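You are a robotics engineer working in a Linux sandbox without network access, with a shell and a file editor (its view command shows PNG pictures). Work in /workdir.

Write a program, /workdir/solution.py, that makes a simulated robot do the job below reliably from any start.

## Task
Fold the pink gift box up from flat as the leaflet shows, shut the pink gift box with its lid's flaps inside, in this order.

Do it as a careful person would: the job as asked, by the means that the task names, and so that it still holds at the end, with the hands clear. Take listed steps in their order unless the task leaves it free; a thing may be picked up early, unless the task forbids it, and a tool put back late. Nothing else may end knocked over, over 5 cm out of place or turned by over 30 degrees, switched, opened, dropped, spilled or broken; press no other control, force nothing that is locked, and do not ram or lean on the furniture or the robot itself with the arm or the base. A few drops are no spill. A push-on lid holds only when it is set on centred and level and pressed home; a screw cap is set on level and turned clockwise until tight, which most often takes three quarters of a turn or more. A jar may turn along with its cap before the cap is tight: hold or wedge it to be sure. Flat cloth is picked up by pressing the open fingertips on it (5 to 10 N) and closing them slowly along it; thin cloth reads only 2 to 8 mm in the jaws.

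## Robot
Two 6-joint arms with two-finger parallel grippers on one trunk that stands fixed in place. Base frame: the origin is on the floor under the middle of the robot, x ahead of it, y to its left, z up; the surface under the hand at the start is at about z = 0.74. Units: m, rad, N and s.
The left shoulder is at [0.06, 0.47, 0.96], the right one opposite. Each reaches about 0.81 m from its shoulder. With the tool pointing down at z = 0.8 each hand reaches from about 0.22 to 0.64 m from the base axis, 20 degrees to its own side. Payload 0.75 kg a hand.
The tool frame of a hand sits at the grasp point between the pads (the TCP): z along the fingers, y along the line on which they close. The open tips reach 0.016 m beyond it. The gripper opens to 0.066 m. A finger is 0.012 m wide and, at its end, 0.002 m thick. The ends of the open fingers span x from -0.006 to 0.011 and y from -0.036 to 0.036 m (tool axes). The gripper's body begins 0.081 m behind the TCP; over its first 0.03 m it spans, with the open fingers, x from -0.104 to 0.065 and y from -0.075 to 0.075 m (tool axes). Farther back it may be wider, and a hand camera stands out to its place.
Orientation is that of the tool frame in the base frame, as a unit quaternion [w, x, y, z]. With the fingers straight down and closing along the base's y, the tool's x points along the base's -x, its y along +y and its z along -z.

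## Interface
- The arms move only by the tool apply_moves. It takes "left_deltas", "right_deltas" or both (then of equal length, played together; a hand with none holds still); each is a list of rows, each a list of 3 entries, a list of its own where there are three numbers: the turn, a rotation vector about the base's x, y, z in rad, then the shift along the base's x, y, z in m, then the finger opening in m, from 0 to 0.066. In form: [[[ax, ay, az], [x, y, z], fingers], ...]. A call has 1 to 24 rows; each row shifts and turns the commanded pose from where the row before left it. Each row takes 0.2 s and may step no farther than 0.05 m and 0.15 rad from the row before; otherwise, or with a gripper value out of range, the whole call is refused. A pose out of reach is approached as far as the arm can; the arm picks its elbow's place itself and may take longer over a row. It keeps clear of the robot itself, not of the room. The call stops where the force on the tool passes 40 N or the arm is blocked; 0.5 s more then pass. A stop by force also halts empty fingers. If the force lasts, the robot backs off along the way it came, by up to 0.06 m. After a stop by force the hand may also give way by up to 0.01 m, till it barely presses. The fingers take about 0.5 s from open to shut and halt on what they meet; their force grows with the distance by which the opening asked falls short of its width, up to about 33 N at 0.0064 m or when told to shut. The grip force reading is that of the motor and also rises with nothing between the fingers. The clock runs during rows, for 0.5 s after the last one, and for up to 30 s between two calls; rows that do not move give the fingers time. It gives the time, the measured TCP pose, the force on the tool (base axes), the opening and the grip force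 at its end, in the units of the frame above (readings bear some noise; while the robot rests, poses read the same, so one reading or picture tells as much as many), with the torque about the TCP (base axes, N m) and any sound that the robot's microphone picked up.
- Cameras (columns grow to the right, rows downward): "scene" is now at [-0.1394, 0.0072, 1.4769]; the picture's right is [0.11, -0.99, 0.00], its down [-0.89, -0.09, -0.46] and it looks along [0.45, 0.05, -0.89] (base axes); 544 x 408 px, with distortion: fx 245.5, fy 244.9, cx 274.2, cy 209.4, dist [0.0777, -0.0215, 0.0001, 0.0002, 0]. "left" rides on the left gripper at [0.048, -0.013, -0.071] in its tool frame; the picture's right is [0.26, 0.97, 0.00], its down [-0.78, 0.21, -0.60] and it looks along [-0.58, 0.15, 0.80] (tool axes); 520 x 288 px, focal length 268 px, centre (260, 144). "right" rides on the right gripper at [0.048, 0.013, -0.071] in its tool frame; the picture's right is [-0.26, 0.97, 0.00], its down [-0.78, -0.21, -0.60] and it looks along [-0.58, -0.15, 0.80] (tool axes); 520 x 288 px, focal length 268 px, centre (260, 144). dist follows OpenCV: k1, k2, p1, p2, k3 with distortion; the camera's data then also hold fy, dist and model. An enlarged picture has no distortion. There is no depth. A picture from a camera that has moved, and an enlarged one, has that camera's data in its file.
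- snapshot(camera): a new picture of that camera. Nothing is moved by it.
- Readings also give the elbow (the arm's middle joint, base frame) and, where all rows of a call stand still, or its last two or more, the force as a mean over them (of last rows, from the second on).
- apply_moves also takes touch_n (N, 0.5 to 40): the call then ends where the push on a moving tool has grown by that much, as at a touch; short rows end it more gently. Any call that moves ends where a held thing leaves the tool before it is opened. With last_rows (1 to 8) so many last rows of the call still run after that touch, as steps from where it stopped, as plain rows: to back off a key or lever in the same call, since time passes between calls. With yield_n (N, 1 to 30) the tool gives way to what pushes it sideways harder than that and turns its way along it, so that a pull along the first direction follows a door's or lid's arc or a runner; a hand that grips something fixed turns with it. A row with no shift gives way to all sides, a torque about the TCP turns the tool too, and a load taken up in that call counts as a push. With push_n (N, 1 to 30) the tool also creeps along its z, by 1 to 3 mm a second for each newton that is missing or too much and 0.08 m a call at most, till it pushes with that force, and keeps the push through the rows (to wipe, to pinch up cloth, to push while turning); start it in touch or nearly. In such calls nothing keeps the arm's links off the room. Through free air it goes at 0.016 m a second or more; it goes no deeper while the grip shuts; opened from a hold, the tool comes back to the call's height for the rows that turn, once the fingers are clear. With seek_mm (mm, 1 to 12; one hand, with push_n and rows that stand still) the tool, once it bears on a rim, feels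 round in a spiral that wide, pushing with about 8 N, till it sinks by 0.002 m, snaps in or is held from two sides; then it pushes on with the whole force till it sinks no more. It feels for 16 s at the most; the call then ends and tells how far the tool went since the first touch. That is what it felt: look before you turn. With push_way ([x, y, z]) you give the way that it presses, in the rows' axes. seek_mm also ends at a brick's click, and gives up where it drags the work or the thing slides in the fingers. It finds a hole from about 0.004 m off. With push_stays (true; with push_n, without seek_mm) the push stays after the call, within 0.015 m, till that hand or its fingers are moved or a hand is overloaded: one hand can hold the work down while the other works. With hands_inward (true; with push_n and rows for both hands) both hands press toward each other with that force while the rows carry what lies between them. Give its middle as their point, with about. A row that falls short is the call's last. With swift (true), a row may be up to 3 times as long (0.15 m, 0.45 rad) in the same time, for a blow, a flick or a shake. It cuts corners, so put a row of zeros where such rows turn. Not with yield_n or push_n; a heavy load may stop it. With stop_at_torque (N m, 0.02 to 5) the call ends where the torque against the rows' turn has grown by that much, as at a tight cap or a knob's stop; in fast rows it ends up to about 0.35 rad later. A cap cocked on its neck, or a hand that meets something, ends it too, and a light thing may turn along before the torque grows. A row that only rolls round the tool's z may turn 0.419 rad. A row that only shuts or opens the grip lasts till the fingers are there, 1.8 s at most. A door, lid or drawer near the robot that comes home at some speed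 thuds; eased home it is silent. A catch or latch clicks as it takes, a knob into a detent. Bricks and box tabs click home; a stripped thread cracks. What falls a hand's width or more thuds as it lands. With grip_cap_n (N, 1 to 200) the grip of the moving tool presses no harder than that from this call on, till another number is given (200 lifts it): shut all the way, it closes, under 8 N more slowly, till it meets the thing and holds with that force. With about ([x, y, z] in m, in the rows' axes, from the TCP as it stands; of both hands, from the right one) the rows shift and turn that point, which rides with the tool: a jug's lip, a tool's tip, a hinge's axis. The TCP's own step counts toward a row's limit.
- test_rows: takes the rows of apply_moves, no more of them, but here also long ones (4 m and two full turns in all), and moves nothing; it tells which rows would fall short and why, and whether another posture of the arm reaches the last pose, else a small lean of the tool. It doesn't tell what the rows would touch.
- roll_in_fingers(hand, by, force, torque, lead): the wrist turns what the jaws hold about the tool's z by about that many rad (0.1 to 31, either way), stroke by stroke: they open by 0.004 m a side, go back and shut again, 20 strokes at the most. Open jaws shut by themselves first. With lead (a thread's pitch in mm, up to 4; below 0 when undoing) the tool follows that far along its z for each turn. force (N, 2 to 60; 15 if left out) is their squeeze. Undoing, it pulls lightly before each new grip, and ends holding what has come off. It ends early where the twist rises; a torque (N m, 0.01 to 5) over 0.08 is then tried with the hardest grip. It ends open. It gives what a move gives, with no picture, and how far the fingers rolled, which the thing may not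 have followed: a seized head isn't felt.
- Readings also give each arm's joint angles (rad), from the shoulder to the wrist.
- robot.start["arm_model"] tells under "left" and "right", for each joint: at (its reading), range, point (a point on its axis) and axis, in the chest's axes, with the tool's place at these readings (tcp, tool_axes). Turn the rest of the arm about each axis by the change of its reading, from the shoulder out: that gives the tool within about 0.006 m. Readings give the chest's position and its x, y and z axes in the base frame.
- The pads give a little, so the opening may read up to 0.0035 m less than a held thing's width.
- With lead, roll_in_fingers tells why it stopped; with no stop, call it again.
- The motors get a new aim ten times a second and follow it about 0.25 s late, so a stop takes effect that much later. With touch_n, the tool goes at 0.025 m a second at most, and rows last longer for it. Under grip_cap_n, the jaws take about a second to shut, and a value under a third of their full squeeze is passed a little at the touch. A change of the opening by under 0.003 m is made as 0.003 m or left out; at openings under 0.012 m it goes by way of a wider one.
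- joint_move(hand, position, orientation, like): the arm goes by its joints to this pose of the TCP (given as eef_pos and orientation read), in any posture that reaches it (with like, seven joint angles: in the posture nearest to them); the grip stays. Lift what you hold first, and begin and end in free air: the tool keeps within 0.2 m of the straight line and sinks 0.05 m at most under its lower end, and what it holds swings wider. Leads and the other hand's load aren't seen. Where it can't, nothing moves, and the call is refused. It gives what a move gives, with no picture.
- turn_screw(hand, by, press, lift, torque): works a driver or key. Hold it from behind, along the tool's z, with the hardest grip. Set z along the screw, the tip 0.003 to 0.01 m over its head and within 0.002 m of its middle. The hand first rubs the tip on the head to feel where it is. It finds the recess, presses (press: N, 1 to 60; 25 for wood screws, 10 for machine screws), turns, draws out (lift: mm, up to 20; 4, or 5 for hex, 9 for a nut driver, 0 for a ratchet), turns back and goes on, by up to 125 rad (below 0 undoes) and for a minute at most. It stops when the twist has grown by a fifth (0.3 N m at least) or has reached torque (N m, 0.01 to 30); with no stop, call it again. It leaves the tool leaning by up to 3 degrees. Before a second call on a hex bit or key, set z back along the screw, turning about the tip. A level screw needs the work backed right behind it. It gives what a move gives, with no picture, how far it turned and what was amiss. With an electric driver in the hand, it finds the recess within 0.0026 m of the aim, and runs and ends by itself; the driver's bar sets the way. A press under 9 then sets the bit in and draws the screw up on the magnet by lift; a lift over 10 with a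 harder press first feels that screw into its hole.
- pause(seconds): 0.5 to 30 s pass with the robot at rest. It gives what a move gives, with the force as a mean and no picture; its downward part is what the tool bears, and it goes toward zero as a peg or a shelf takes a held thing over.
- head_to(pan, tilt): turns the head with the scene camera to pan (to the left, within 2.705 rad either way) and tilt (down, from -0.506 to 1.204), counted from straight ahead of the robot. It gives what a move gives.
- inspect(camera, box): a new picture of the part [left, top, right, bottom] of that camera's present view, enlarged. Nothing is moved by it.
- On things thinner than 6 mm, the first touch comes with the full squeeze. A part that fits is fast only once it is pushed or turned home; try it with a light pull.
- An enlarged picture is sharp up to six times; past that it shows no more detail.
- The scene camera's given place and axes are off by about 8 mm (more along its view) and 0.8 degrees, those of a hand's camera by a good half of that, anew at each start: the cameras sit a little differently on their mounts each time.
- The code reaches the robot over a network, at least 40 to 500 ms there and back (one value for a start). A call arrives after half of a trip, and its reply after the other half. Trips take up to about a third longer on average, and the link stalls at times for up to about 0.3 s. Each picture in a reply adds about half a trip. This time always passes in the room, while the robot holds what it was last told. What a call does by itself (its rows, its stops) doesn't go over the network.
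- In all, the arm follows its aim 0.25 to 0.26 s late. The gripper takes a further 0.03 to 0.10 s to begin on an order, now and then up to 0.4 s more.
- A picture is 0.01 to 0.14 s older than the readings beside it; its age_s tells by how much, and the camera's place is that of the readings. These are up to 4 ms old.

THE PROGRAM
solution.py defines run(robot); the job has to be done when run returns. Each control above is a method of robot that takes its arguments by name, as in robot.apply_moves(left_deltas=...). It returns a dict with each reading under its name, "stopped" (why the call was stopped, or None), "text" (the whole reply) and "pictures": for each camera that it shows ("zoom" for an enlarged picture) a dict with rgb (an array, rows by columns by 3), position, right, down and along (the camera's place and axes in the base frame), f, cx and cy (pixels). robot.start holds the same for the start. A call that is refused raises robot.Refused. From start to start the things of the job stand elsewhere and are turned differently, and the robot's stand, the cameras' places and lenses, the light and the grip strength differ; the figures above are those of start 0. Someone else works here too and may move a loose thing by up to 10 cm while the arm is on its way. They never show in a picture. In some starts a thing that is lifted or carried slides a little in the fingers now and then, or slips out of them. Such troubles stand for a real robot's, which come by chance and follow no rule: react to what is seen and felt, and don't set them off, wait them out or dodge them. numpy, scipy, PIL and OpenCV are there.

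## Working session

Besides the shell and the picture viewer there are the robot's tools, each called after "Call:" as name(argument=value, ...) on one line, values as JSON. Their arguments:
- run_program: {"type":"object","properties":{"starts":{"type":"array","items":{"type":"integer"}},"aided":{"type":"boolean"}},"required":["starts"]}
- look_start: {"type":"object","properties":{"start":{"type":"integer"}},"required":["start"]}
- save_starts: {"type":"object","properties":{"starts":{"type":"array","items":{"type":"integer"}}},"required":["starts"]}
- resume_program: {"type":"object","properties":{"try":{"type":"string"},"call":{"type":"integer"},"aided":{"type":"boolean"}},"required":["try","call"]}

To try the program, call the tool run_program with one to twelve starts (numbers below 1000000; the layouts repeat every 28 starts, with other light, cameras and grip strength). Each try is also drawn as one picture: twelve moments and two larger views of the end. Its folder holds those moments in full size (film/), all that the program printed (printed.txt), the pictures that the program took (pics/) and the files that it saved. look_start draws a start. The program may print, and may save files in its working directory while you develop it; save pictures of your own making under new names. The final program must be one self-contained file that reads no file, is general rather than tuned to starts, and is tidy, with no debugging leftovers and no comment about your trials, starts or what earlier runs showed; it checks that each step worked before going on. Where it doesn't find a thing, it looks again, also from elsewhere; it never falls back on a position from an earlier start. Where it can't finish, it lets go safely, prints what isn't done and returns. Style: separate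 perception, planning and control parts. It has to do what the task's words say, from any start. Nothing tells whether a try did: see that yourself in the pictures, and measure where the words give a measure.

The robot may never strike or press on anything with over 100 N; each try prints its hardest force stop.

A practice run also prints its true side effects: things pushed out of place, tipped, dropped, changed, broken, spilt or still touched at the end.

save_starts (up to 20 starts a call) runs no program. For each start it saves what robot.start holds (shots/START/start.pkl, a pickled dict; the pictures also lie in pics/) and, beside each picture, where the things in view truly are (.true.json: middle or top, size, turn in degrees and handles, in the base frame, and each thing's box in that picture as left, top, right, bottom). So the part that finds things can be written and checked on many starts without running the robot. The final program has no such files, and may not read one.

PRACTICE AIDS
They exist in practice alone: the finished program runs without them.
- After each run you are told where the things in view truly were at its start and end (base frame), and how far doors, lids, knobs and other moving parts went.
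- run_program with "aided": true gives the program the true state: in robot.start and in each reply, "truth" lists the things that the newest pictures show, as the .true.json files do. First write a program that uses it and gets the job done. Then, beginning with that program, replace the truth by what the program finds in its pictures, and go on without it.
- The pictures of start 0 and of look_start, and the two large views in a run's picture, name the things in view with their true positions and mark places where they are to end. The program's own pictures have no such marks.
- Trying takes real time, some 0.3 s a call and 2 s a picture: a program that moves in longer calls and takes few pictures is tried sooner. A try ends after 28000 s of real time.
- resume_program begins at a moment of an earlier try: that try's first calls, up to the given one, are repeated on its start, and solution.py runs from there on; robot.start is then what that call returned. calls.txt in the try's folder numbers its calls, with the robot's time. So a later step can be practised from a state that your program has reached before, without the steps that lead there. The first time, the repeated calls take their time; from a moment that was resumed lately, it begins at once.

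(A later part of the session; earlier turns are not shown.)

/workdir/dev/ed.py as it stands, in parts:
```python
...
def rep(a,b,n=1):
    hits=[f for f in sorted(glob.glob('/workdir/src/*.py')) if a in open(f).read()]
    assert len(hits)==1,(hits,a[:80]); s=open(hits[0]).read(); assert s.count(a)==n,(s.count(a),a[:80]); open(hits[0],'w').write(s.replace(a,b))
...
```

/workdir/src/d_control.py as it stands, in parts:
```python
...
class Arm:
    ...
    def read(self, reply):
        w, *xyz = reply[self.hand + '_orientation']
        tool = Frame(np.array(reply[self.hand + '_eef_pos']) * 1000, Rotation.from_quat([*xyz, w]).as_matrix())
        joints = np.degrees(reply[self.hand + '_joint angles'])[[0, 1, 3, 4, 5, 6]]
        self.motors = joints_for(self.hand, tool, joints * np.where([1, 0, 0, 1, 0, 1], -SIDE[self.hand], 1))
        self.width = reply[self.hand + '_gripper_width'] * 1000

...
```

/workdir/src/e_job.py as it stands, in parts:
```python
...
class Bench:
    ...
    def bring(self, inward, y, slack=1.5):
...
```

```bash
cd /workdir; sed -n 330,640p src/e_job.py
```

```text
    def start_pair(self, pair):
        """Lift the near panel at the table's edge, crack the far crease by hoisting it, and fold the near one."""
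        self.bring(*pair.at_edge)
        hand = FRONT
        near = self.best_slant(hand, pair.spot(NEAR).slants(), lambda crease: hoist_way(crease, 56))
        far = pair.crease(FAR, pair.middle + 0.8 * pair.apart, -hand)
        self.take(hand, near, (15, pair.middle + 50))
        self.expect({near.name: 90})
        self.hold_down(-hand, self.pressing_pose(-hand, *far.at((0.6 * far.width, 0))[:2]), 12)
        self.expect({'far wing': 10, far.name: 24})
        way = hoist_way(near, 56)
        self.go(hand, *way[1:], step=20, dwell=8)
        self.push(-hand, ZERO)
        pose = self.pose(-hand)
        self.go(-hand, pose.shifted((5, 0, 20)), pose.shifted((10, 30, 80)), free=True)
        self.stand_back(-hand, pair.middle)
        self.go(hand, *way[-2::-1], step=20)
        self.bend(hand, near, 135)

    def fold_up(self, pair, flank):
        hand, crease = flank, pair.spot(flank)
        flat = flank == NEAR and self.folds[crease.name] < 20
        self.bring(*(pair.at_edge if flank == NEAR else pair.inside), slack=1.5 if flat else 3)
        crease = self.best_slant(hand, crease.slants())
        self.take(hand, crease, (-15 * flank, pair.middle - flank * 50))
        self.stand_back(-hand, pair.middle)
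        self.bend(hand, crease, 135)

    def fold_ear(self, flank, end):
        self.bring(70, 48 * end, slack=3)
        name = f'{FLANKS[flank]} {ENDS[end]} ear'
        start = self.folds[name]
        angles = np.linspace(start, 155, 9)
        flip = self.choose(end, (-1, 1), lambda option: [ear_grip(flank, end, start, option).raised(50)] + [
            ear_grip(flank, end, angle, option) for angle in angles])
        grip = ear_grip(flank, end, start, flip)
        top = unfold(self.folds)[name]((flank * 124, end * (EAR_Y + 34), MID))
        aside = (top - grip.tip) * [1, 1, 0]
        self.hold_down(-end, self.pressing_pose(-end, 0, -end * 145))
        self.expect({name: start})
        self.come(end, grip.opened(50).shifted(aside), above=32)
        self.shut_on_card(end, grip.opened(25).shifted(aside / 2), grip)
        self.go(end, *[ear_grip(flank, end, angle, flip).raised(4) for angle in angles], swing=7.5, dwell=8)
        self.go(end, *[ear_grip(flank, end, angle, flip).raised(2) for angle in (130, 105, 85)], swing=8)
        self.expect({name: 84})
        self.let_go(end, 30)
        self.ease_off(-end)

    def hold_side(self, flank, y):
        """Hold a side wall upright with the hand at the lid's end; gives that grip."""
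        side = self.choose(LID, side_crease(flank, y, LID)._replace(slant=30).slants(),
                           lambda option: [option.grip(90).raised(65), option.grip(90)])
        self.grip_from_above(LID, side, self.folds[side.name])
        self.assume({side.name: 90})
        return side.grip(90)

    def raise_front(self):
        """Tip the box up by its near side, get the fingers under the front panels and bend them up."""
        self.bring(*FRONT_STATION, slack=3)
        crease, bend = front_crease(-15), self.folds['wall top'] + self.folds['inner wall']
        grip = self.hold_side(NEAR, 20)

        def lifted(height):
            return grip.shifted((2 * HALF_X - np.sqrt(4 * HALF_X ** 2 - height ** 2), 0, height))

        self.come(FRONT, crease.inner_finger((110, 14), -52))
        self.expect({'front wall': 46, 'wall top': self.folds['wall top']})
        self.go(LID, lifted(32), lifted(65), step=20)
        self.go(FRONT, crease.inner_finger((73, 14), -52), step=15)
        self.together({FRONT: [crease.inner_finger((71, 29), -52), crease.inner_finger((66, 41), -50)],
                       LID: [lifted(39), lifted(0)]}, step=12)
        way = [front_push(crease, wall, bend, -50 + (wall - 45) / 3, 0) for wall in (45, 60, 75, 90)]
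        self.push(LID, -EY * 2 - UP * 5)
        self.go(FRONT, *way, step=15, dwell=5)
        self.push(LID, ZERO)
        self.go(FRONT, *way[-2::-1], crease.inner_finger((90, 50), -50), step=20, free=True)
        self.let_go(LID)

    def bend_front_over(self, crease):
        """Push the front wall up against a side that is held upright, and bend its top over the ears."""
        start = self.folds['front wall']
        bend = np.clip(self.folds['wall top'] + self.folds['inner wall'], 0, 70)
        self.hold_side(NEAR, 33)
        self.push(LID, -UP * 10)
        way = [front_push(crease, wall, bend, -30, 55) for wall in np.linspace(start, 90, 4)]
        self.come(FRONT, way[0].shifted(-EY * 30))
        self.expect({'front wall': 90, 'wall top': 82 - self.folds['inner wall']})
        self.push(LID, -EY * 3 - UP * 10)
        self.push(FRONT, EY * 1.5)
        self.go(FRONT, *way, step=12)
        self.push(FRONT, EY * 2 - UP * 3)
        self.go(FRONT, *[front_push(crease, 90, angle, -27, 55) for angle in np.linspace(bend, 78, 4)[1:]], step=8)
        self.push(LID, ZERO)
        self.push(FRONT, -EY * 2 - UP * 3)
        self.go(FRONT, front_push(crease, 89, 80, -27, 55), dwell=2)
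        self.assume({'far side': 85, 'near front ear': 90, 'far front ear': 90})
        self.let_go(LID)

    def roll_front(self):
        """Roll the inner wall down over the ears and squeeze it to the front wall.

        The ear of a side that leans out is pushed askew by the wall's top; righting that side frees it.
        """
        self.bring(*FRONT_STATION, slack=3)
        crease = front_crease(-25)
        self.bend_front_over(crease)
        grip = self.hold_side(FAR, 33)
        self.push(LID, -EX * 2)
        self.go(LID, grip.carried(Frame.about(EX * HALF_X, -EY, 5)), dwell=2)
        self.push(LID, ZERO)
        self.track()
        self.assume({'wall top': 77, 'inner wall': 103})
        self.motion.heard = ''
        self.push(FRONT, -UP * 6)
        for spot in ((37, 33, -22, 6), (32, 22, -16, 2)):
            self.go(FRONT, roll_over(crease, *spot), step=4, swing=2.5, lag=1, dwell=1)
        self.push(FRONT, -UP * 3)
        self.go(FRONT, *[roll_over(crease, *spot) for spot in ((26, 15, -9, 0), (18, 11, -4, 0))],
                step=3, swing=2.5, lag=1, dwell=1)
        self.push(FRONT, ZERO)
        middle = crease.at((-3.4, 11))
        self.go(FRONT, Pose(middle, crease.axes(-4), 0), dwell=3)
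        for tilt in (-16, 6, -16, 6, -16):
            if self.arms[FRONT].width < 11:
                break
            self.go(FRONT, Pose(middle, crease.axes(tilt), 0).raised(3), swing=2.5, dwell=1)
        self.go(FRONT, Pose(middle, crease.axes(0), 0), swing=2.5, dwell=1)
        self.let_go(FRONT, 30)
        self.let_go(LID)

    def wall_top(self, x, roll):
        return resting_on(np.array([x, -HALF_Y + 8, WALL + CARD]), lean(90, 50, roll), overlap=12)

    def press_tabs(self):
        """Press on the wall's top until both tabs have clicked into their slots."""
        for x in (0, -45, 45):
            self.hold_down(FRONT, self.wall_top(x, 0).raised(2))
            for force in (20, 27):
                self.push(FRONT, -UP * force)
                self.go(FRONT, dwell=3)
                if self.motion.heard.count('click') >= 2:
                    break
            self.assume({'wall top': 88, 'inner wall': 92})
            self.ease_off(FRONT)
            self.locked = self.motion.heard.count('click') >= 2
            if self.locked:
                return

    def flatten_wing(self, flank):
        """Clamp a wing down on the lid, so that it stays past upright and will clear the side wall."""
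        self.bring(*WINGS.inside, slack=3)
        hand, angles = flank, np.linspace(75, 175, 12)
        crease = self.choose(hand, wing_crease(flank, WINGS.middle, hand).slants(),
                             lambda option: [option.clamp(72).raised(50), *map(option.clamp, angles)])
        ready = finger_at(crease.at((-42, MID)), crease.clamp(72).axes, OPEN, -crease.out)
        self.expect({crease.name: self.folds[crease.name]})
        self.come(hand, ready, above=25)
        self.arms[hand].firm = True
        self.push(hand, -UP * 18)
        self.go(hand, ready, dwell=1)
        self.go(hand, *map(crease.clamp, angles), lag=1, swing=4, dwell=8)
        self.push(hand, -UP * 6)
        self.go(hand, *[crease.clamp(angle).raised(1) for angle in np.linspace(angles[-1], 88, 8)], lag=2, swing=8)
        self.arms[hand].firm = False
        self.push(hand, ZERO)
        self.go(hand, ready.shifted(crease.out * 3).raised(8), step=10, lag=2)
        self.go(hand, ready.raised(55), free=True)
        self.expect({crease.name: 96})

    def fold_flap(self):
        """The flap keeps much of its spring: that is what holds the lid shut."""
        self.bring(36, -90)
        crease = self.best_slant(LID, FLAP_CREASE.slants(range(-20, 1, 5)))
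        self.take(LID, crease, (20, 165))
        self.stand_back(FRONT, 150)
        self.bend(LID, crease, 120)

    def raise_back(self):
        """Tip the tray over onto its back wall, while the lid lies on the table, and set it down again."""
        self.bring(62, 78, slack=3)
        crease = front_crease(-25, -EAR_Y)
        way = [crease.grip(90, radius=16).carried(Frame.about(np.array([0, HALF_Y, MID]), -EX, angle)).raised(angle / 22)
               for angle in np.linspace(0, 94, 10)]
        self.stand_back(FRONT, -150)
        self.grip_from_above(LID, crease, 90, radius=16)
        self.expect({'back wall': 36, 'lid': 4})
        self.go(LID, *way[1:], step=25, dwell=15)
        self.go(LID, *way[-2::-1], step=30)
        self.let_go(LID, 40)

    def swing_lid_over(self):
        """From behind, push the back wall upright and bend the lid over until its flap hangs above the front wall."""
        end = lid_point(self.folds['back wall'], self.folds['back wall'] + self.folds['lid'], LID_LENGTH)
        low = min(end[2] - 20, 95)
        self.hold_down(FRONT, self.wall_top(0, 180))
        self.travel({LID: under_lid(270, low)})
        self.make_sure_of_place()
        self.go(LID, under_lid(265, low), free=True, dwell=1)
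        self.expect({'back wall': 90, 'lid': 66, 'flap': self.folds['flap']})
        self.go(LID, *[under_lid(y, z) for y, z in ((205, low), (170, 115), (125, 115), (95, 98))], step=15)
        self.push(LID, -EY * 2)
        self.go(LID, under_lid(78, 90), lid_prop(70), step=6)
        self.push(LID, -EY * 3)
        self.push(FRONT, EY * 2 - UP * 13)
        self.go(LID, lid_prop(50), lid_prop(39), swing=3, dwell=1)
        self.push(LID, ZERO)
        self.push(FRONT, -UP * 13)
        self.go(LID)
        self.push(FRONT, ZERO)
        pose = self.pose(FRONT)
        self.go(FRONT, pose.shifted((0, -5, 8)), pose.shifted((0, -65, 15)), free=True)
        self.stand_back(FRONT, 0)
        self.read_creases([FRONT])

    def tuck_flap(self):
        """Pinch the flap past square, lower it inside the front wall and press the lid home."""
        wall, flap = self.folds['back wall'], self.folds['flap']
        slope = wall + self.folds['lid']
        if not 140 < slope < 168:
            raise Mishap('the lid does not stand over the box')
        self.come(FRONT, flap_pinch(wall, slope, flap - 22, 38), above=15)
        slope = max(slope, 156)
        self.go(FRONT, flap_pinch(wall, slope, flap, 29), lag=1, step=8)
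        for angle, force in ((85, 3), (108, 5)):
            self.push(LID, -EY * force)
            self.push(FRONT, EY * force)
            self.go(FRONT, flap_pinch(wall, slope, (angle + flap) / 2), flap_pinch(wall, slope, angle),
                    lag=1, swing=3.5, dwell=1)
            flap = angle
        self.go(FRONT, flap_pinch(wall, 169, flap - 2), step=5, dwell=1)
        self.push(LID, ZERO)
        self.push(FRONT, ZERO)
        self.go(FRONT, lid_press(wall, 170, 22, 34), lid_press(wall, 171, 10, 44), lid_press(wall, 172), lag=1, dwell=1)
        self.go(FRONT, lid_press(wall, 181), step=4, dwell=5)
        self.expect({'back wall': 88, 'lid': 92, 'flap': 88})
        pose = self.pose(LID)
        self.go(LID, pose.shifted((0, 15, 15)), pose.shifted((0, 60, 80)), free=True)
        self.go(FRONT, lid_press(wall, 181).raised(20), step=4)

    def shut_lid(self):
        self.bring(98, -10, slack=3)
        self.swing_lid_over()
        self.tuck_flap()

    def next_step(self):
        """What is to be done next, by the state of the box: its name, method and arguments."""
        folds = self.folds
        if self.edge is None:
            return 'finding the box', self.calibrate, ()
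        if not self.locked:
            if folds['front wall'] > 80 and folds['wall top'] + folds['inner wall'] > 140:
                return 'pressing the tabs home', self.press_tabs, ()
            if folds['far side'] < 17:
                return 'raising the sides', self.start_pair, (SIDES,)
            for flank, which in FLANKS.items():
                if folds[which + ' side'] < 62:
                    return f'raising the {which} side', self.fold_up, (SIDES, flank)
            for end in (LID, FRONT):
                for flank in (FAR, NEAR):
                    name = f'{FLANKS[flank]} {ENDS[end]} ear'
                    if folds[name] < 66:
                        return 'turning in the ' + name, self.fold_ear, (flank, end)
            if folds['front wall'] < 30:
                return 'raising the front wall', self.raise_front, ()
            return 'rolling the front wall in', self.roll_front, ()
        if folds['back wall'] < 25:
            if folds['far wing'] < 17:
                return 'raising the wings', self.start_pair, (WINGS,)
            for flank, which in FLANKS.items():
                if folds[which + ' wing'] < 60:
                    return f'raising the {which} wing', self.fold_up, (WINGS, flank)
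            for flank, which in FLANKS.items():
                if folds[which + ' wing'] < 88:
                    return f'setting the {which} wing', self.flatten_wing, (flank,)
            if folds['flap'] < 50:
                return "raising the lid's flap", self.fold_flap, ()
            return 'raising the back wall', self.raise_back, ()
        if folds['back wall'] + folds['lid'] < 176:
            return 'shutting the lid', self.shut_lid, ()
        return None

    def work(self):
        tries, unsure = {}, False
        while True:
            name, method, arguments = ('looking at the box', self.survey, ()) if unsure else self.next_step() or (None,) * 3
            if name is None:
                print('Done: the box is folded up and its lid is shut.')
                return
            tries[name] = tries.get(name, 0) + 1
            if tries[name] > 3:
                print(f'Not done: {name}, and all that comes after it.')
                return
            try:
                method(*arguments)
                tries['looking at the box'] = 0 if unsure else tries.get('looking at the box', 0)
                unsure = not unsure
            except Mishap as mishap:
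                print(f'While {name}: {mishap}.')
                self.retreat()
                unsure = self.edge is not None


def run(robot):
    Job(robot).work()
```

```bash
cd /workdir; cat src/b_vision.py
```

```text
# ======================================================================== perception

Picture = namedtuple('Picture', 'rgb focal centre camera')
Outline = namedtuple('Outline', 'marks pixels inward weight')
Sighting = namedtuple('Sighting', 'place folds matched share')

MARKS = np.vstack([panel.marks for panel in PANELS])
MARK_WAYS = np.vstack([panel.ways for panel in PANELS])
MARK_PANEL = np.concatenate([[k] * len(panel.marks) for k, panel in enumerate(PANELS)])


def disc(radius):
    return cv2.getStructuringElement(cv2.MORPH_ELLIPSE, (2 * radius + 1, 2 * radius + 1))


def sample(image, pixels, order=1):
    return map_coordinates(image, [pixels[..., 1], pixels[..., 0]], order=order, mode='nearest')


def largest_patch(mask):
    """The pixels of the largest connected patch of a mask."""
    count, labels, stats, _ = cv2.connectedComponentsWithStats(mask.astype(np.uint8))
    if count < 2:
        raise Mishap('a picture does not show what it should')
    return np.argwhere(labels == 1 + stats[1:, cv2.CC_STAT_AREA].argmax())[:, ::-1]


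def project(picture, points, camera=None):
    seen = (camera or picture.camera).inverse()(points)
    return picture.centre + picture.focal * seen[..., :2] / np.maximum(seen[..., 2:], 1)


class View:
    """A picture, sorted into pink card, the table's red rim and the robot's dark body."""

    def __init__(self, picture):
        rgb, self.focal, self.centre, self.camera = picture
        rgb = cv2.GaussianBlur(rgb.astype(np.float32), (0, 0), 0.7)
        self.grey = rgb.mean(2)
        red, blue = ((rgb[..., k] - rgb[..., 1]) / (self.grey + 10) for k in (0, 2))
        self.rim = (red > 0.5) & (blue < 0.02)
        off_rim = cv2.dilate(self.rim.astype(np.uint8), disc(2)) == 0
        sure = (red > 0.17) & off_rim & (self.grey > 60)
        level = np.percentile(red[sure], 30) if sure.sum() > 300 else 0.27
        self.card = np.clip((red - level) / 0.26 + 1.04, 0, 1) * off_rim
        dark = (self.grey < 0.5 * np.percentile(self.grey, 85)) & (self.card < 0.7) & (red > level - 0.42)
        body = cv2.morphologyEx((dark & off_rim).astype(np.uint8), cv2.MORPH_OPEN, disc(4))
        hidden = cv2.dilate(cv2.morphologyEx(body, cv2.MORPH_CLOSE, disc(5)), disc(4))
        hidden[[0, 1, -2, -1]] = hidden[:, [0, 1, -2, -1]] = 1
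        self.hidden = hidden.astype(np.float32)

    def rays(self, pixels):
        flat = (pixels - self.centre) / self.focal
        return np.c_[flat, np.ones(len(flat))] @ self.camera.axes.T

    def on_level(self, pixels, z):
        rays = self.rays(pixels)
        return self.camera.origin + rays * ((z - self.camera.origin[2]) / rays[:, 2:])


class Shape:
    """The modelled box with given crease angles, in its own axes."""

    def __init__(self, folds):
        self.frames = unfold(folds)
        axes = np.array([self.frames[panel.name].axes for panel in PANELS])[MARK_PANEL]
        origins = np.array([self.frames[panel.name].origin for panel in PANELS])[MARK_PANEL]
        self.points = np.einsum('nij,nj->ni', axes, MARKS) + origins
        self.ways = np.einsum('nij,nj->ni', axes, MARK_WAYS)

    def cast(self, eye, rays):
        """For each ray: whether it first meets a pink face (cut edges are grey), and how far off."""
        depth, pink = np.full(len(rays), np.inf), np.zeros(len(rays), bool)
        for panel in PANELS:
            frame = self.frames[panel.name]
            planes = panel.planes @ frame.axes.T
            rate = planes @ rays.T + 1e-12
            reach = (panel.offsets - planes @ (eye - frame.origin))[:, None] / rate
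            entries = np.where(rate < 0, reach, -np.inf)
            entry = entries.max(0)
            hit = (entry < np.where(rate > 0, reach, np.inf).min(0)) & (entry > 0) & (entry < depth)
            depth[hit], pink[hit] = entry[hit], panel.pink[entries[:, hit].argmax(0)]
        return pink, depth

    def outline(self, view, place, with_hidden=False):
        """The borders of pink that the view should show of the box at this place."""
        points = place(self.points)
        pixels, depth = project(view, points), view.camera.inverse()(points)[:, 2]
        marks = np.flatnonzero((depth > 30) & (with_hidden | (sample(view.hidden, pixels) < 0.5)))
        pixels = pixels[marks]
        along = project(view, place(self.points + self.ways)[marks]) - pixels
        scale = np.linalg.norm(along, axis=1) + 1e-9
        across = along[:, ::-1] * [-1, 1] / scale[:, None]
        rays = view.rays(np.vstack([pixels + 1.2 * across, pixels - 1.2 * across])) @ place.axes
        pink, far = (v.reshape(2, -1) for v in self.cast(place.inverse()(view.camera.origin), rays))
        keep = (pink[0] != pink[1]) & (far.min(0) > depth[marks] - 6)
        inward = across * np.where(pink[0], 1, -1)[:, None]
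        marks, pixels, inward, spacing = marks[keep], pixels[keep], inward[keep], 5 * scale[keep]
        off, beside = (np.abs(pixels @ way.T - (pixels * way).sum(1)) for way in (inward, inward[:, ::-1] * [-1, 1]))
        twins = ((off < 2) & (beside < spacing / 2) & (inward @ inward.T > 0.9)).sum(1)
        return Outline(marks, pixels, inward, np.minimum(spacing / 6, 1.5) / np.maximum(twins, 1))


def border_offsets(view, edge, reach):
    """How far inward of each modelled border the nearest seen one lies (inf where none does)."""
    steps = np.arange(-reach - 2, reach + 3)
    probes = edge.pixels[:, None] + steps[:, None] * edge.inward[:, None]
    card = sample(view.card, probes)
    before, after = card[:, :-1], card[:, 1:]
    crossing = (before < 0.6) & (after >= 0.6) & (sample(view.hidden, probes)[:, 1:] < 0.5)
    where = np.where(crossing, steps[:-1] + (0.6 - before) / np.maximum(after - before, 1e-6), np.inf)
    nearest = where[np.arange(len(where)), np.abs(where).argmin(1)]
    return np.where(np.abs(nearest) <= reach, nearest, np.inf)


def seen_borders(view, place, shape, reach):
    """The modelled borders that have a seen one within reach, moved onto it."""
    edge = shape.outline(view, place)
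    offsets = border_offsets(view, edge, reach)
    found = np.isfinite(offsets)
    marks, pixels, inward, weight = (column[found] for column in edge)
    return Outline(marks, pixels + inward * offsets[found, None], inward, weight)


def agreement(views, places, folds):
    """Borders that the pictures bear out, less those that they lack."""
    shape, total = Shape(folds), 0.0
    for view, place in zip(views, places):
        edge = shape.outline(view, place)
        total += edge.weight @ (np.exp(-(border_offsets(view, edge, 6) / 3.5) ** 2) - 0.4)
    return total


def borne_out(views, places, folds):
    """For each panel: how much of its outline the views bear out, and how much of it they should show."""
    shape, matched, expected = Shape(folds), 0, 0
    for view, place in zip(views, places):
        edge = shape.outline(view, place)
        found = np.isfinite(border_offsets(view, edge, 2))
        matched += np.bincount(MARK_PANEL[edge.marks], edge.weight * found, len(PANELS))
        expected += np.bincount(MARK_PANEL[edge.marks], edge.weight, len(PANELS))
    return matched, expected


def sighting(views, places, folds):
    matched, expected = (part.sum() for part in borne_out(views, places, folds))
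    return Sighting(places[0], folds, matched, (matched + 0.1) / (expected + 1))


def settle(views, borders, model, x, reach):
    """One robust least-squares step of a model toward seen borders.

    The model maps x, whose entries count in expected errors, to the box's place as each view has
    it and to the crease angles.
    """
    def misses(at):
        places, folds = model(at)
        points = Shape(folds).points
        return np.concatenate([((project(view, place(points[seen.marks])) - seen.pixels) * seen.inward).sum(1)
                               for view, place, seen in zip(views, places, borders)])

    unit, miss = np.eye(len(x)), misses(x)
    slope = np.array([(misses(x + 1e-3 * way) - miss) * 1e3 for way in unit]).T
    step, soft = np.zeros(len(x)), float(reach)
    for _ in range(6):
        weight = np.concatenate([seen.weight for seen in borders]) / (1 + ((miss + slope @ step) / soft) ** 2) ** 2 / 6
        step = -np.linalg.solve(slope.T * weight @ slope + unit, slope.T @ (weight * miss) + x)
        soft = max(soft / 1.6, reach / 4, 1.2)
    return x + step


def align(views, model, x, reaches):
    """Fit a model (see settle) to the views, pairing borders over ever shorter reaches."""
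    for reach in reaches:
        places, folds = model(x)
        shape = Shape(folds)
        x = settle(views, [seen_borders(view, place, shape, reach) for view, place in zip(views, places)],
                   model, x, reach)
    return x


def nudge(x, shift, swing):
    return Frame(x[:3] * shift, from_vector(x[3:6] * swing))


def refine(views, place, folds, doubt, reaches=(8, 5, 3, 3)):
    """Fit the box's place on the table and its creases, each as far as it is in doubt.

    The first view's camera is trusted; the others may be turned a little.
    """
    def model(x):
        moved = place @ Frame.level((x[0] * 8, x[1] * 8, 0), x[2] * 3)
        bent = {name: folds[name] + doubt[name] * dx for name, dx in zip(doubt, x[3:])}
        turns = x[3 + len(doubt):].reshape(-1, 3)
        return [moved] + [view.camera @ Frame(ZERO, from_vector(0.4 * dx)) @ view.camera.inverse() @ moved
                          for view, dx in zip(views[1:], turns)], {**folds, **bent}

    return model(align(views, model, np.zeros(len(doubt) + 3 * len(views)), reaches))


def search(view, place, folds, span, swing, grain):
    """The place on a grid round the given one where the box's outline fits the view best."""
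    shape, pixel = Shape(folds), length(view.camera.origin - place.origin) / view.focal
    edge = shape.outline(view, place, with_hidden=True)
    points, probe = shape.points[edge.marks[::2]], edge.inward[::2] * 0.6 * grain / pixel
    card = cv2.GaussianBlur(view.card, (0, 0), 0.5 * grain / pixel)
    steps = np.arange(-span, span + 1, grain)
    shifts = np.array([(x, y, 0) for x in steps for y in steps])
    best = []
    for yaw in np.arange(-swing, swing + 0.1, grain / 3):
        turned = place @ Frame.about(EY * 60, UP, yaw)
        pixels = project(view, turned(points) + shifts[:, None])
        contrast = sample(card, pixels + probe, 0) - sample(card, pixels - probe, 0)
        scores = (contrast * (1 - sample(view.hidden, pixels, 0))).sum(1)
        best.append((scores.max(), Frame(turned.origin + shifts[scores.argmax()], turned.axes)))
    return max(best, key=lambda option: option[0])[1]


def locate(view, place, folds, anywhere=False):
    """Find a box of known shape in one view, close to a place or anywhere round it."""
    if anywhere:
        place = search(view, place, folds, 144, 48, 12)
    return sighting([view], *refine([view], search(view, place, folds, 21, 6, 3), folds, {}))


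def fit_blank(view, place, reaches):
    """The flat blank's place as a view has it whose camera is not yet calibrated."""
    pivot = Frame(view.camera(UP * 120))

    def model(x):
        return [pivot @ nudge(x, 10, 3) @ pivot.inverse() @ place], FLAT

    return sighting([view], *model(align([view], model, np.zeros(6), reaches)))


def find_blank(view):
    """The flat blank, whichever way round it lies."""
    patch = largest_patch(cv2.morphologyEx((view.card > 0.6).astype(np.uint8), cv2.MORPH_CLOSE, disc(1)))
    middle = view.on_level(patch, TABLE_Z).mean(0)
    places = [search(view, Frame.level(middle, yaw) @ Frame(-EY * 55), FLAT, 72, 48, 9) for yaw in (0, 90, 180, 270)]
    places = [place if place.axes[0, 0] > 0 else place @ Frame(ZERO, np.diag([-1, 1, 1])) for place in places]
    return max((fit_blank(view, place, (12, 8, 5, 3, 3))._replace(place=place) for place in places),
               key=lambda seen: seen.matched)


def seek(views, places, folds, names, margin):
    """Try these creases over their whole range; they change only where that fits better by the margin."""
    angles = np.arange(-4.0, 125, 4) if len(names) == 1 else np.arange(0.0, 110, 9)
    options = [{**folds, **dict(zip(names, option))} for option in product(angles, repeat=len(names))]
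    scores = [agreement(views, places, option) for option in options]
    return options[np.argmax(scores)] if max(scores) > agreement(views, places, folds) + margin else folds


def read_creases(views, place, folds, doubtful):
    """Fit place and creases to several views, seeking the doubtful creases and any that are not where they were."""
    doubt = {name: 5 if name in doubtful else 2.5 for name in folds if name != 'base' and 'tab' not in name}
    places, _ = refine(views, place, folds, {})
    chained = [(panel.parent, panel.name) for panel in PANELS if {panel.parent, panel.name} <= set(doubtful)]
    for names in chained + 2 * [(name,) for name in doubtful]:
        folds = seek(views, places, folds, names, 3)
    for panel, matched, expected in zip(PANELS, *borne_out(views, places, folds)):
        if panel.name in doubt and matched < 0.4 * expected - 2:
            folds = seek(views, places, folds, [panel.name], 0.4 * expected + 2)
    return sighting(views, *refine(views, places[0], folds, doubt))


def table_edge(view, z):
    """How far ahead of the robot the table begins, from the upper border of its red rim."""
    rim = cv2.morphologyEx(view.rim.astype(np.uint8), cv2.MORPH_OPEN, np.ones((3, 9), np.uint8))
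    columns = np.flatnonzero(rim.any(0))
    if len(columns) < 40:
        raise Mishap("the table's edge is not in sight")
    return float(np.median(view.on_level(np.c_[columns, rim.argmax(0)[columns] - 0.5], z)[:, 0]))


def fingertip_corners(views, hand):
    """The four corners of the open fingertips, in the pictures of that hand's own camera."""
    grey = np.percentile([view.grey for view in views], 85, axis=0)
    zoom, width = 3, grey.shape[1]
    grey = cv2.resize(grey, None, fx=zoom, fy=zoom, interpolation=cv2.INTER_CUBIC)[:, ::SIDE[hand]]
    corners = []
    for (left, right, top, bottom), ways in (((110, 225, 20, 135), ((1, -1), (1, 0.3))),
                                             ((300, 410, 65, 175), ((0, -1), (-1, -0.1)))):
        part = grey[zoom * top:zoom * bottom, zoom * left:zoom * right]
        dark = part < 0.55 * np.percentile(part, 10) + 0.45 * np.percentile(part, 65)
        finger = largest_patch(cv2.morphologyEx(dark.astype(np.uint8), cv2.MORPH_OPEN, disc(2)))
        corners += [(finger[np.argsort(finger @ way)[-5:]].mean(0) - 1) / zoom + (left, top) for way in ways]
    return np.array(corners) if hand == LEFT else np.array(corners) * [-1, 1] + [width - 1, 0]


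def camera_shift(hand, views, tool):
    """How far a hand's camera truly sits from its stated place, in its own axes.

    tool: the tool frame when the first of the views was taken.
    """
    seen = fingertip_corners(views, hand)
    corners = tool([(x, side * SIDE[hand] * y, TIP[2]) for side in (-1, 1)
                    for x, y in ((TIP[0] + TIP_HALF_WIDTH, OPEN / 2 + 0.4), (TIP[0] - TIP_HALF_WIDTH, OPEN / 2))])

    def misses(shift):
        return np.r_[(project(views[0], corners, views[0].camera @ Frame(shift)) - seen).ravel(), shift / 6]

    return Frame(least_squares(misses, ZERO, loss='soft_l1').x)


Calibration = namedtuple('Calibration', 'place offsets mounts head share')
JOINT_DOUBT = np.array([0.7, 0.5, 0.5, 2.5, 2.5, 2.5])


def calibrate(scene, shots, place):
    """Fit the joints' offsets and the cameras' mounts to views of the flat blank.

    shots: for each hand, a list of its camera's view and the joint angles read with it.
    """
    shape, views, borders, shifts = Shape(FLAT), [scene], [], {}
    for hand in HANDS:
        shifts[hand] = camera_shift(hand, [view for view, _ in shots[hand]], tool_frame(hand, shots[hand][0][1]))
        views += [view for view, _ in shots[hand]]
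    for view in views:
        own = fit_blank(view, place, (45, 35, 25, 18, 12, 8, 5, 3, 3))
        seen = seen_borders(view, own.place, shape, 2)
        borders.append(seen._replace(weight=seen.weight * own.share ** 3))

    def state(x):
        return Calibration(place @ Frame.level(x[:3] * (20, 20, 1), x[3] * 2),
                           dict(zip(HANDS, x[4:16].reshape(2, 6) * JOINT_DOUBT)),
                           {hand: shifts[hand] @ nudge(dx, 0.5, 0.5) for hand, dx in zip(HANDS, x[16:28].reshape(2, 6))},
                           nudge(x[28:], 10, 1), None)

    def model(x):
        true = state(x)
        cameras = [scene.camera @ true.head] + [
            hand_camera(hand, view.camera, joints, true.offsets[hand], true.mounts[hand])
            for hand in HANDS for view, joints in shots[hand]]
        return [view.camera @ camera.inverse() @ true.place for view, camera in zip(views, cameras)], FLAT

    x = np.zeros(34)
    for reach in (60, 20, 8, 4):
        x = settle(views, borders, model, x, reach)
    x = align(views, model, x, (8, 4))
    return state(x)._replace(share=sighting(views, *model(x)).share)


def hand_camera(hand, stated, joints, offsets, mount):
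    """Where a hand's camera truly is, given where the joints' readings put it."""
    return tool_frame(hand, joints + offsets) @ tool_frame(hand, joints).inverse() @ stated @ mount


class Eyes:
    """Takes pictures and gives them the cameras' true places, as far as these are known."""

    def __init__(self, robot):
        self.robot, self.head, self.mounts = robot, Frame(), dict.fromkeys(HANDS, Frame())
        self.whole = None

    @staticmethod
    def unpack(picture):
        axes = Rotation.from_matrix(np.c_[picture['right'], picture['down'], picture['along']]).as_matrix()
        return Picture(picture['rgb'], picture['f'], np.array([picture['cx'], picture['cy']]) - 0.5,
                       Frame(np.array(picture['position']) * 1000, axes))

    def turn_head(self, pan):
        self.robot.head_to(pan=np.radians(pan), tilt=np.radians(52))
        self.robot.pause(seconds=0.5)
        self.whole = self.unpack(self.robot.snapshot(camera='scene')['pictures']['scene'])

    def scene(self, middle, half_width):
        """An enlarged view of the head's camera round a point."""
        size = np.array(self.whole.rgb.shape[1::-1])
        half = np.array([1, 0.75]) * self.whole.focal * half_width / self.whole.camera.inverse()(middle)[2]
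        centre = np.clip(project(self.whole, middle), half, size - half)
        box = [int(round(v)) for v in (*(centre - half), *(centre + half))]
        picture = self.unpack(self.robot.inspect(camera='scene', box=box)['pictures']['zoom'])
        return View(picture._replace(camera=picture.camera @ self.head))

    def box(self, place, folds, margin=55):
        """A view of the head's camera that takes in the whole box."""
        points = place(Shape(folds).points)
        low, high = points.min(0), points.max(0)
        return self.scene((low + high) / 2, max(high[1] - low[1], 250) / 2 + margin)

    def hand(self, arm):
        picture = self.unpack(self.robot.snapshot(camera=arm.hand)['pictures'][arm.hand])
        return View(picture._replace(
            camera=hand_camera(arm.hand, picture.camera, arm.motors, arm.offsets, self.mounts[arm.hand])))
```

```bash
cd /workdir; cat dev/mk dev/wrap.py dev/o dev/ed.py; cat dev/dry.py
```

```text
#!/usr/bin/env python3
"""mk [final] [until=..] [watch=a,b] [from=RUN:START:CALL,...]"""
import sys,glob,pickle,shutil,time
a=dict(x.split('=') if '=' in x else (x,1) for x in sys.argv[1:]); s=''.join(open(f).read() for f in sorted(glob.glob('/workdir/src/*.py')))
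shutil.copytree('/workdir/src',time.strftime('/workdir/dev/bak/%d_%H%M%S'))
if 'final' not in a:
    S=[]
    for spec in filter(None,a.get('from','').split(',')):
        r,i,n=map(int,spec.split(':')); L=pickle.load(open(f'/workdir/runs/{r:03d}_start{i}/log.pkl','rb')); e=[e for e in L if e['n']==n][0]
        prev=[x['r'] for x in L if x['n']<=n and 'left_eef_pos' in x['r']][-1]
        S.append((n,e['check'],prev,list(map(float,e['pic']['position']))))
    s+=f"\nSTATES={S!r}\nUNTIL={a.get('until')!r}\nWATCH={[w for w in a.get('watch','').split(',') if w]!r}\n"+open('/workdir/dev/wrap.py').read()
compile(s,'solution.py','exec'); open('/workdir/solution.py','w').write(s)


# ---------------- dev wrapper
import pickle, base64, time, traceback, zlib
np.set_printoptions(precision=1,suppress=True,linewidth=200)
AB=lambda n:''.join(w[0] for w in n.split()).upper() if ' ' in n else n
class Stop(BaseException): pass
class Spy:
    def __init__(s,robot,n): s.robot,s.n,s.log,s.start,s.Refused,s.t,s.job=robot,n,[],robot.start,robot.Refused,0,None; s.truth={}; s.fresh={}; s.out=open('out.txt','w'); s.task=''
    def say(s,*a): print(s.n,*a,file=s.out,flush=True)
    def __getattr__(s,name):
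        def call(**k):
            r=getattr(s.robot,name)(**k); s.n+=1; s.t=r.get('t',s.t); e=dict(n=s.n,name=name,task=s.task,r={a:b for a,b in r.items() if a not in('pictures','text')})
            if name in('snapshot','inspect'):
                s.fresh={x['name'][13:].strip():x for x in r.get('truth') or [] if x['name'].startswith('pink gift box')}; s.truth.update(s.fresh)
                p=dict(next(iter(r['pictures'].values()))); p['rgb']=cv2.imencode('.jpg',p['rgb'][...,::-1],[cv2.IMWRITE_JPEG_QUALITY,96,cv2.IMWRITE_JPEG_SAMPLING_FACTOR,cv2.IMWRITE_JPEG_SAMPLING_FACTOR_444])[1]; e['pic']=p; e['cam']=k['camera']; e['true']=s.state()
                if s.job: e['belief']=(s.job.place.origin,s.job.place.axes,dict(s.job.folds),list(s.job.doubtful))
            else:
                e['r'].pop('truth',None)
                for l in r['text'].split('\n'):
                    if any(w in l for w in ('reach','sound','heard','click','stopp','short','block','thud')) and 'left the tool' not in l: s.say('!!',l.replace('out of reach, approached as far as the arm can','').replace('(the readings are from after the stop); the commanded pose is now the measured one','')[:130])
            s.log.append(e); return r
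        return call
    def state(s):
        t=s.truth
        if '' not in t or 'left side' not in t or 'right side' not in t: return None
        piv=lambda n:np.array(t[n]['pivot'][:2])*1000; sw=piv('left side')[0]>piv('right side')[0]; f={}
        for n,x in t.items():
            if 'now' in x: f[n.replace('left','far' if sw else 'near').replace('right','near' if sw else 'far').replace('lid ','')]=x['now']
        d=(piv('right side')-piv('left side'))*(-1 if sw else 1)
        return (*(np.array(t['']['centre'][:2])*1000),heading(d),t[''].get('tilt',0)),f
def plain(o):
    if isinstance(o,Frame): return ('F',o.origin.tolist(),o.axes.tolist())
    if isinstance(o,np.ndarray): return ('A',o.tolist())
    if isinstance(o,dict): return {k:plain(v) for k,v in o.items()}
    return o.item() if isinstance(o,np.generic) else o
def fancy(o):
    if isinstance(o,tuple) and o and o[0]=='F': return Frame(o[1],o[2])
    if isinstance(o,tuple) and o and o[0]=='A': return np.array(o[1])
    if isinstance(o,dict): return {k:fancy(v) for k,v in o.items()}
    return o
class DevJob(Job):
    depth=0
    def dump(s):
        w=s.eyes.whole
        return plain(dict(job={k:v for k,v in s.__dict__.items() if k not in('eyes','motion','arms','spy','watch')},arms={h:dict(a.__dict__) for h,a in s.motion.arms.items()},head=s.eyes.head,mounts=s.eyes.mounts,whole=w and dict(size=w.rgb.shape,focal=w.focal,centre=w.centre,camera=w.camera),bias=getattr(s.spy,'bias',None) if 'bias' in s.spy.__dict__ else None))
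    def load(s,d):
        d=fancy(d); s.__dict__.update(d['job']); s.eyes.head,s.eyes.mounts=d['head'],d['mounts']; w=d['whole']; s.eyes.whole=Picture(np.zeros(w['size'],np.uint8),w['focal'],w['centre'],w['camera']); s.spy.bias=d['bias']
        for h,a in s.motion.arms.items(): a.__dict__.update(d['arms'][h]); s.arms[SIDE[h]*s.place.handedness]=a
    def next_step(s):
        step=super().next_step(); spy=s.spy
        if spy.log: spy.log[-1]['check']=s.dump()
        pickle.dump(spy.log,open('log.pkl','wb'))
        if step and UNTIL and UNTIL in step[0]: raise Stop
        spy.task=step[0] if step else 'end'; spy.say('==',spy.task,'t=%.0f'%spy.t); return step
    def compare(s,tag,folds=True):
        st=s.spy.state()
        if st is None: return s.spy.say(tag,'%.0f %.0f %.1f'%(*s.place.origin[:2],s.place.yaw),{AB(k):round(v) for k,v in s.folds.items() if abs(v)>4} if folds else '')
        (x,y,yaw,tilt),f=st; true=Frame.level((x,y,740),yaw); mine=Frame.level((*s.place.origin[:2],740),s.place.yaw)
        if s.spy.__dict__.get('bias') is None: s.spy.bias=true@mine.inverse()
        e=true.inverse()@s.spy.bias@mine; bad=max(abs(e.origin[0]),abs(e.origin[1]),abs(e.yaw)*2.5)>2.5; last=s.spy.__dict__.setdefault('last',dict(FLAT))
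        if folds or bad: s.spy.say(tag,'%.0f %.0f %.1f'%(x,y,yaw),'tilt %s'%tilt if tilt else '','ERR %.0f %.0f %.1f'%(*e.origin[:2],e.yaw) if bad else '',*[f'{AB(n)}={v:.0f}'+(f'(saw {s.folds[n]:.0f})' if abs(v-s.folds[n])>4 else '') for n,v in f.items() if folds and (abs(v-last[n])>2.5 or abs(v-s.folds[n])>4)])
        if folds: last.update(f)
    def read_creases(s,hands):
        s.depth=1
        try: super().read_creases(hands)
        finally: s.depth=0; s.compare(' seen')
    def track(s):
        v=super().track()
        if not s.depth: s.compare(' track',False)
        return v
    def calibrate(s):
        super().calibrate(); s.spy.say('cal',*[a.offsets for a in s.motion.arms.values()],'edge %.0f'%s.edge,'%.0f %.0f'%tuple(s.place.origin[:2]))
    def retreat(s):
        import sys; s.spy.say('MISHAP',sys.exc_info()[1]); s.peek(); super().retreat()
    def retreat0(s): Job.retreat(s)
    def peek(s,*a):
        s.eyes.box(s.place,s.folds); st=s.spy.state(); last=s.spy.__dict__.get('last',FLAT)
        s.spy.say('  .',*a,*(['%.0f %.0f %.0f'%st[0][:3]]+[f'{AB(n)}={v:.0f}' for n,v in st[1].items() if abs(v-last[n])>2.5] if st else []),*[f"{'L' if h>0 else 'F'}{s.pose(h).tip.round()}e{(s.pose(h).tip-s.aim(h).tip).round()}w{s.arms[h].width:.0f}".replace('.','').replace('  ',' ') for h in s.arms if s.aim(h).tip[2]<125])
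    def together(s,paths,**k):
        super().together(paths,**k)
        if any(w in s.spy.task for w in WATCH) and not k.get('free'):
            import sys; f=sys._getframe(1)
            while f.f_code.co_name in('go','together'): f=f.f_back
            if f.f_code.co_name not in('come','steer','hold_down','let_go','retreat'): s.peek(f.f_code.co_name[:6])
def run(robot):
    STATE=min(STATES,key=lambda x:min(length(np.array(x[3])-p['position']) for p in robot.start['pictures'].values())) if STATES else None
    spy=Spy(robot,STATE[0] if STATE else 0)
    if STATE: spy.start=STATE[2]
    job=DevJob(spy); job.spy=spy; spy.job=job
    if STATE: job.load(STATE[1])
    try: job.work()
    except Stop: pass
    except Exception: spy.say(traceback.format_exc())
    finally: spy.say('end t=%.0f'%spy.t); pickle.dump(spy.log,open('log.pkl','wb'))
#!/bin/bash
# last run's out.txt for all starts (or: o RUN [START])
cd /workdir; r=${1:-$(ls runs | tail -1 | cut -d_ -f1)}; r=$(printf %03d $((10#$r)))
for d in runs/${r}_start${2:-*}; do echo "#### $d"; cat $d/out.txt | cut -c1-${W:-230}; done
import glob,re
def rep(a,b,n=1):
    hits=[f for f in sorted(glob.glob('/workdir/src/*.py')) if a in open(f).read()]
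    assert len(hits)==1,(hits,a[:80]); s=open(hits[0]).read(); assert s.count(a)==n,(s.count(a),a[:80]); open(hits[0],'w').write(s.replace(a,b))
def redef(name,new,indent=4):
    """replace a def (method with indent=4, function with indent=0) by new text"""
    pat=re.compile(r'^'+' '*indent+r'def '+name+r'\(.*?(?=\n\n'+(r'    (?:def |@|#)|\n\n\n' if indent else r'\n')+r'|\n?\Z)',re.S|re.M)
    hits=[f for f in sorted(glob.glob('/workdir/src/*.py')) if pat.search(open(f).read())]
    assert len(hits)==1,(hits,name); s=open(hits[0]).read(); assert len(pat.findall(s))==1,name
    open(hits[0],'w').write(pat.sub(lambda m:new.strip('\n'),s))
"""kinematic dry run of src with ideal outcomes: python3 dev/dry.py [x y yaw handedness]"""
exec(open('/workdir/dev/w.py').read())
from scipy.spatial import cKDTree
def cloud(lo,hi,d=12):
    g=np.stack(np.meshgrid(*[np.linspace(a,b,max(2,int((b-a)/d)+1)) for a,b in zip(lo,hi)]),-1).reshape(-1,3); return g[((g==lo)|(g==hi)).any(1)]
PARTS=dict(rail=cloud((-22,-75,-111),(22,75,-81)),d405=cloud((-104,-22,-125),(-22,22,-81)),cam=cloud((22,-28,-110),(65,28,-66)),wrist=cloud((-32,-32,-235),(32,32,-111)))
BODY=np.vstack(list(PARTS.values())); PN=[k for k,v in PARTS.items() for _ in v]+['finger']*200
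def fingers(w): return np.array([[3.5+sx*(4.9+k*14),s*(w/2+t*(2+k*26)),16-97*k] for s in(-1,1) for k in np.linspace(0,1,12) for sx in(-1,1) for t in(0,1)])
class Fake:
    Refused=ValueError
    def __init__(s):
        s.start=start(0)[0]; s.q={h:rjoints(s.start,h) for h in HANDS}; s.w=dict.fromkeys(HANDS,66.); s.t=s.n=0; s.worst={}; s.job=None
    def note(s,k,v,x=''): s.worst[k]=min(s.worst.get(k,(1e9,)),(round(float(v)),s.where+x))
    def apply_moves(s,**k):
        f=sys._getframe(1); names=[]
        while f: names.append((f.f_code.co_name,f.f_lineno,f.f_code.co_filename)); f=f.f_back
        s.where='/'.join([f'{a}:{b}' for a,b,c in names if 'e_job' in c and a not in('go','together','work')][:3]).replace('grip_from_above','gfa'); s.n+=1; N=len(next(iter(k.values()))); assert N<=24; s.t+=0.7+0.2*N
        for i in range(N):
            for h in HANDS:
                if h+'_deltas' in k:
                    t,d,w=k[h+'_deltas'][i]; assert length(t)<=0.15 and length(d)<=0.05 and 0<=w<=0.066
                    T=tool_frame(h,s.q[h]); q=joints_for(h,Frame(T.origin+np.array(d)*1000,from_vector(np.degrees(t))@T.axes),s.q[h]); s.note('jump',-np.abs(q-s.q[h]).max()); s.q[h]=q; s.w[h]=w*1000
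                    s.note('q1',69-q[1]); s.note('q2',q[2]); s.note('q4',q[4])
            T={h:tool_frame(h,s.q[h]) for h in HANDS}; P={h:T[h](np.vstack([BODY,fingers(s.w[h])])) for h in HANDS}
            if length(T[LEFT].origin-T[RIGHT].origin)<330: d,j=cKDTree(P[LEFT]).query(P[RIGHT]); m=d.argmin(); s.note('hands',d[m],f'[{PN[j[m]]},{PN[m]},{i+1}/{N}]')
            for h in HANDS:
                B=T[h](BODY); m=B[:,0]>305
                if m.any(): s.note('table',B[m,2].min()-740)
                if h+'_deltas' in k: Q=s.job.place(Shape(s.job.folds).points); d=cKDTree(Q).query(P[h] if 'travel' in s.where and s.job.arms[LID].aim.tip[2]>0 else B)[0]; s.note('box',d.min() if 'travel' in s.where or not s.job.motion.arms[h].holding else 99,f'[{h[0]}{PN[d.argmin()]}]')
                s.note('plate',np.hypot(np.maximum(P[h][:,0]-180,0),np.maximum(P[h][:,2]-830,0)).min()); s.note('leaflet',(600+0.5*(P[h][:,2]-740)-P[h][:,0]).min())
        r=dict(text='click click',stopped=None)
        for h in HANDS:
            T=tool_frame(h,s.q[h]); q=Rotation.from_matrix(T.axes).as_quat(); j=np.zeros(7); j[[0,1,3,4,5,6]]=np.radians(s.q[h])*([-1,1,1,-1,1,-1] if h==LEFT else 1)
            r.update({h+'_eef_pos':T.origin/1000,h+'_orientation':[q[3],*q[:3]],h+'_joint angles':j,h+'_gripper_width':max(s.w[h],2)/1000})
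        return r
PLAY*=0; STIFFNESS=STIFFNESS*1e6
A=[float(x) for x in sys.argv[1:]] or [480,-45,10,1]
LIM=dict(jump=-16,q1=2,q2=27,q4=17,hands=22,table=14,box=16,plate=15,leaflet=5)
class Dry(Job):
    def track(s): pass
    def read_creases(s,h): pass
    def calibrate(s):
        s.place=Frame.level((A[0],A[1],740),A[2])@Frame(ZERO,np.diag([1,A[3],1])); s.edge=319
        s.motion.swing({arm: Pose(np.array([370, SIDE[hand] * 330, TABLE_Z + 200]), DOWN, OPEN) for hand, arm in s.motion.arms.items()})
        for hand, arm in s.motion.arms.items():
            aside = arm.aim
            for pose in calibration_poses(hand): s.motion.swing({arm: pose})
            s.motion.swing({arm: aside}); s.arms[SIDE[hand]*s.place.handedness]=arm
    def next_step(s):
        w={k:v for k,v in R.worst.items() if v[0]<LIM[k]}
        if w: print(getattr(s,'name',''),'|',*[f'{k}={v[0]}@{v[1]}' for k,v in w.items()])
        R.worst={}; st=super().next_step(); s.name=st and st[0]; return st
    def retreat(s):
        import traceback; print([f'{f.name}:{f.lineno}' for f in traceback.extract_tb(sys.exc_info()[2]) if 'e_job' in f.filename],{h:q.round() for h,q in R.q.items()}); sys.exit()
R=Fake(); J=Dry(R); R.job=J; J.work(); print('calls',R.n,'t %.0f'%R.t)
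```

```bash
cd /workdir; python3 - <<'E'
exec(open('/workdir/dev/ed.py').read())
rep("self.bring(98, -10, slack=3)","self.bring(98, 20, slack=3)")
E
python3 dev/dry.py; python3 dev/dry.py 480 45 -10 -1; dev/mk
```

```text
rolling the front wall in | box=2@travel:145/come:149/bend_front_over:415[lfinger]
raising the wings | q4=15@come:152/take:301/start_pair:336
raising the far wing | hands=18@shut_on_card:177/take:307/fold_up:354[d405,cam,1/9]
raising the back wall | hands=19@travel:145/come:149/gfa:192[d405,d405,11/14]
shutting the lid | box=15@come:152/gfa:192/carry:264[lcam]
Done: the box is folded up and its lid is shut.
calls 392 t 813
rolling the front wall in | box=2@travel:145/come:149/bend_front_over:415[rfinger]
raising the wings | q4=15@come:152/take:301/start_pair:336
raising the far wing | hands=18@shut_on_card:177/take:307/fold_up:354[cam,d405,1/9]
raising the back wall | hands=19@travel:145/come:149/gfa:192[d405,d405,11/14]
shutting the lid | box=15@come:152/gfa:192/carry:264[rcam]
Done: the box is folded up and its lid is shut.
calls 392 t 813
```

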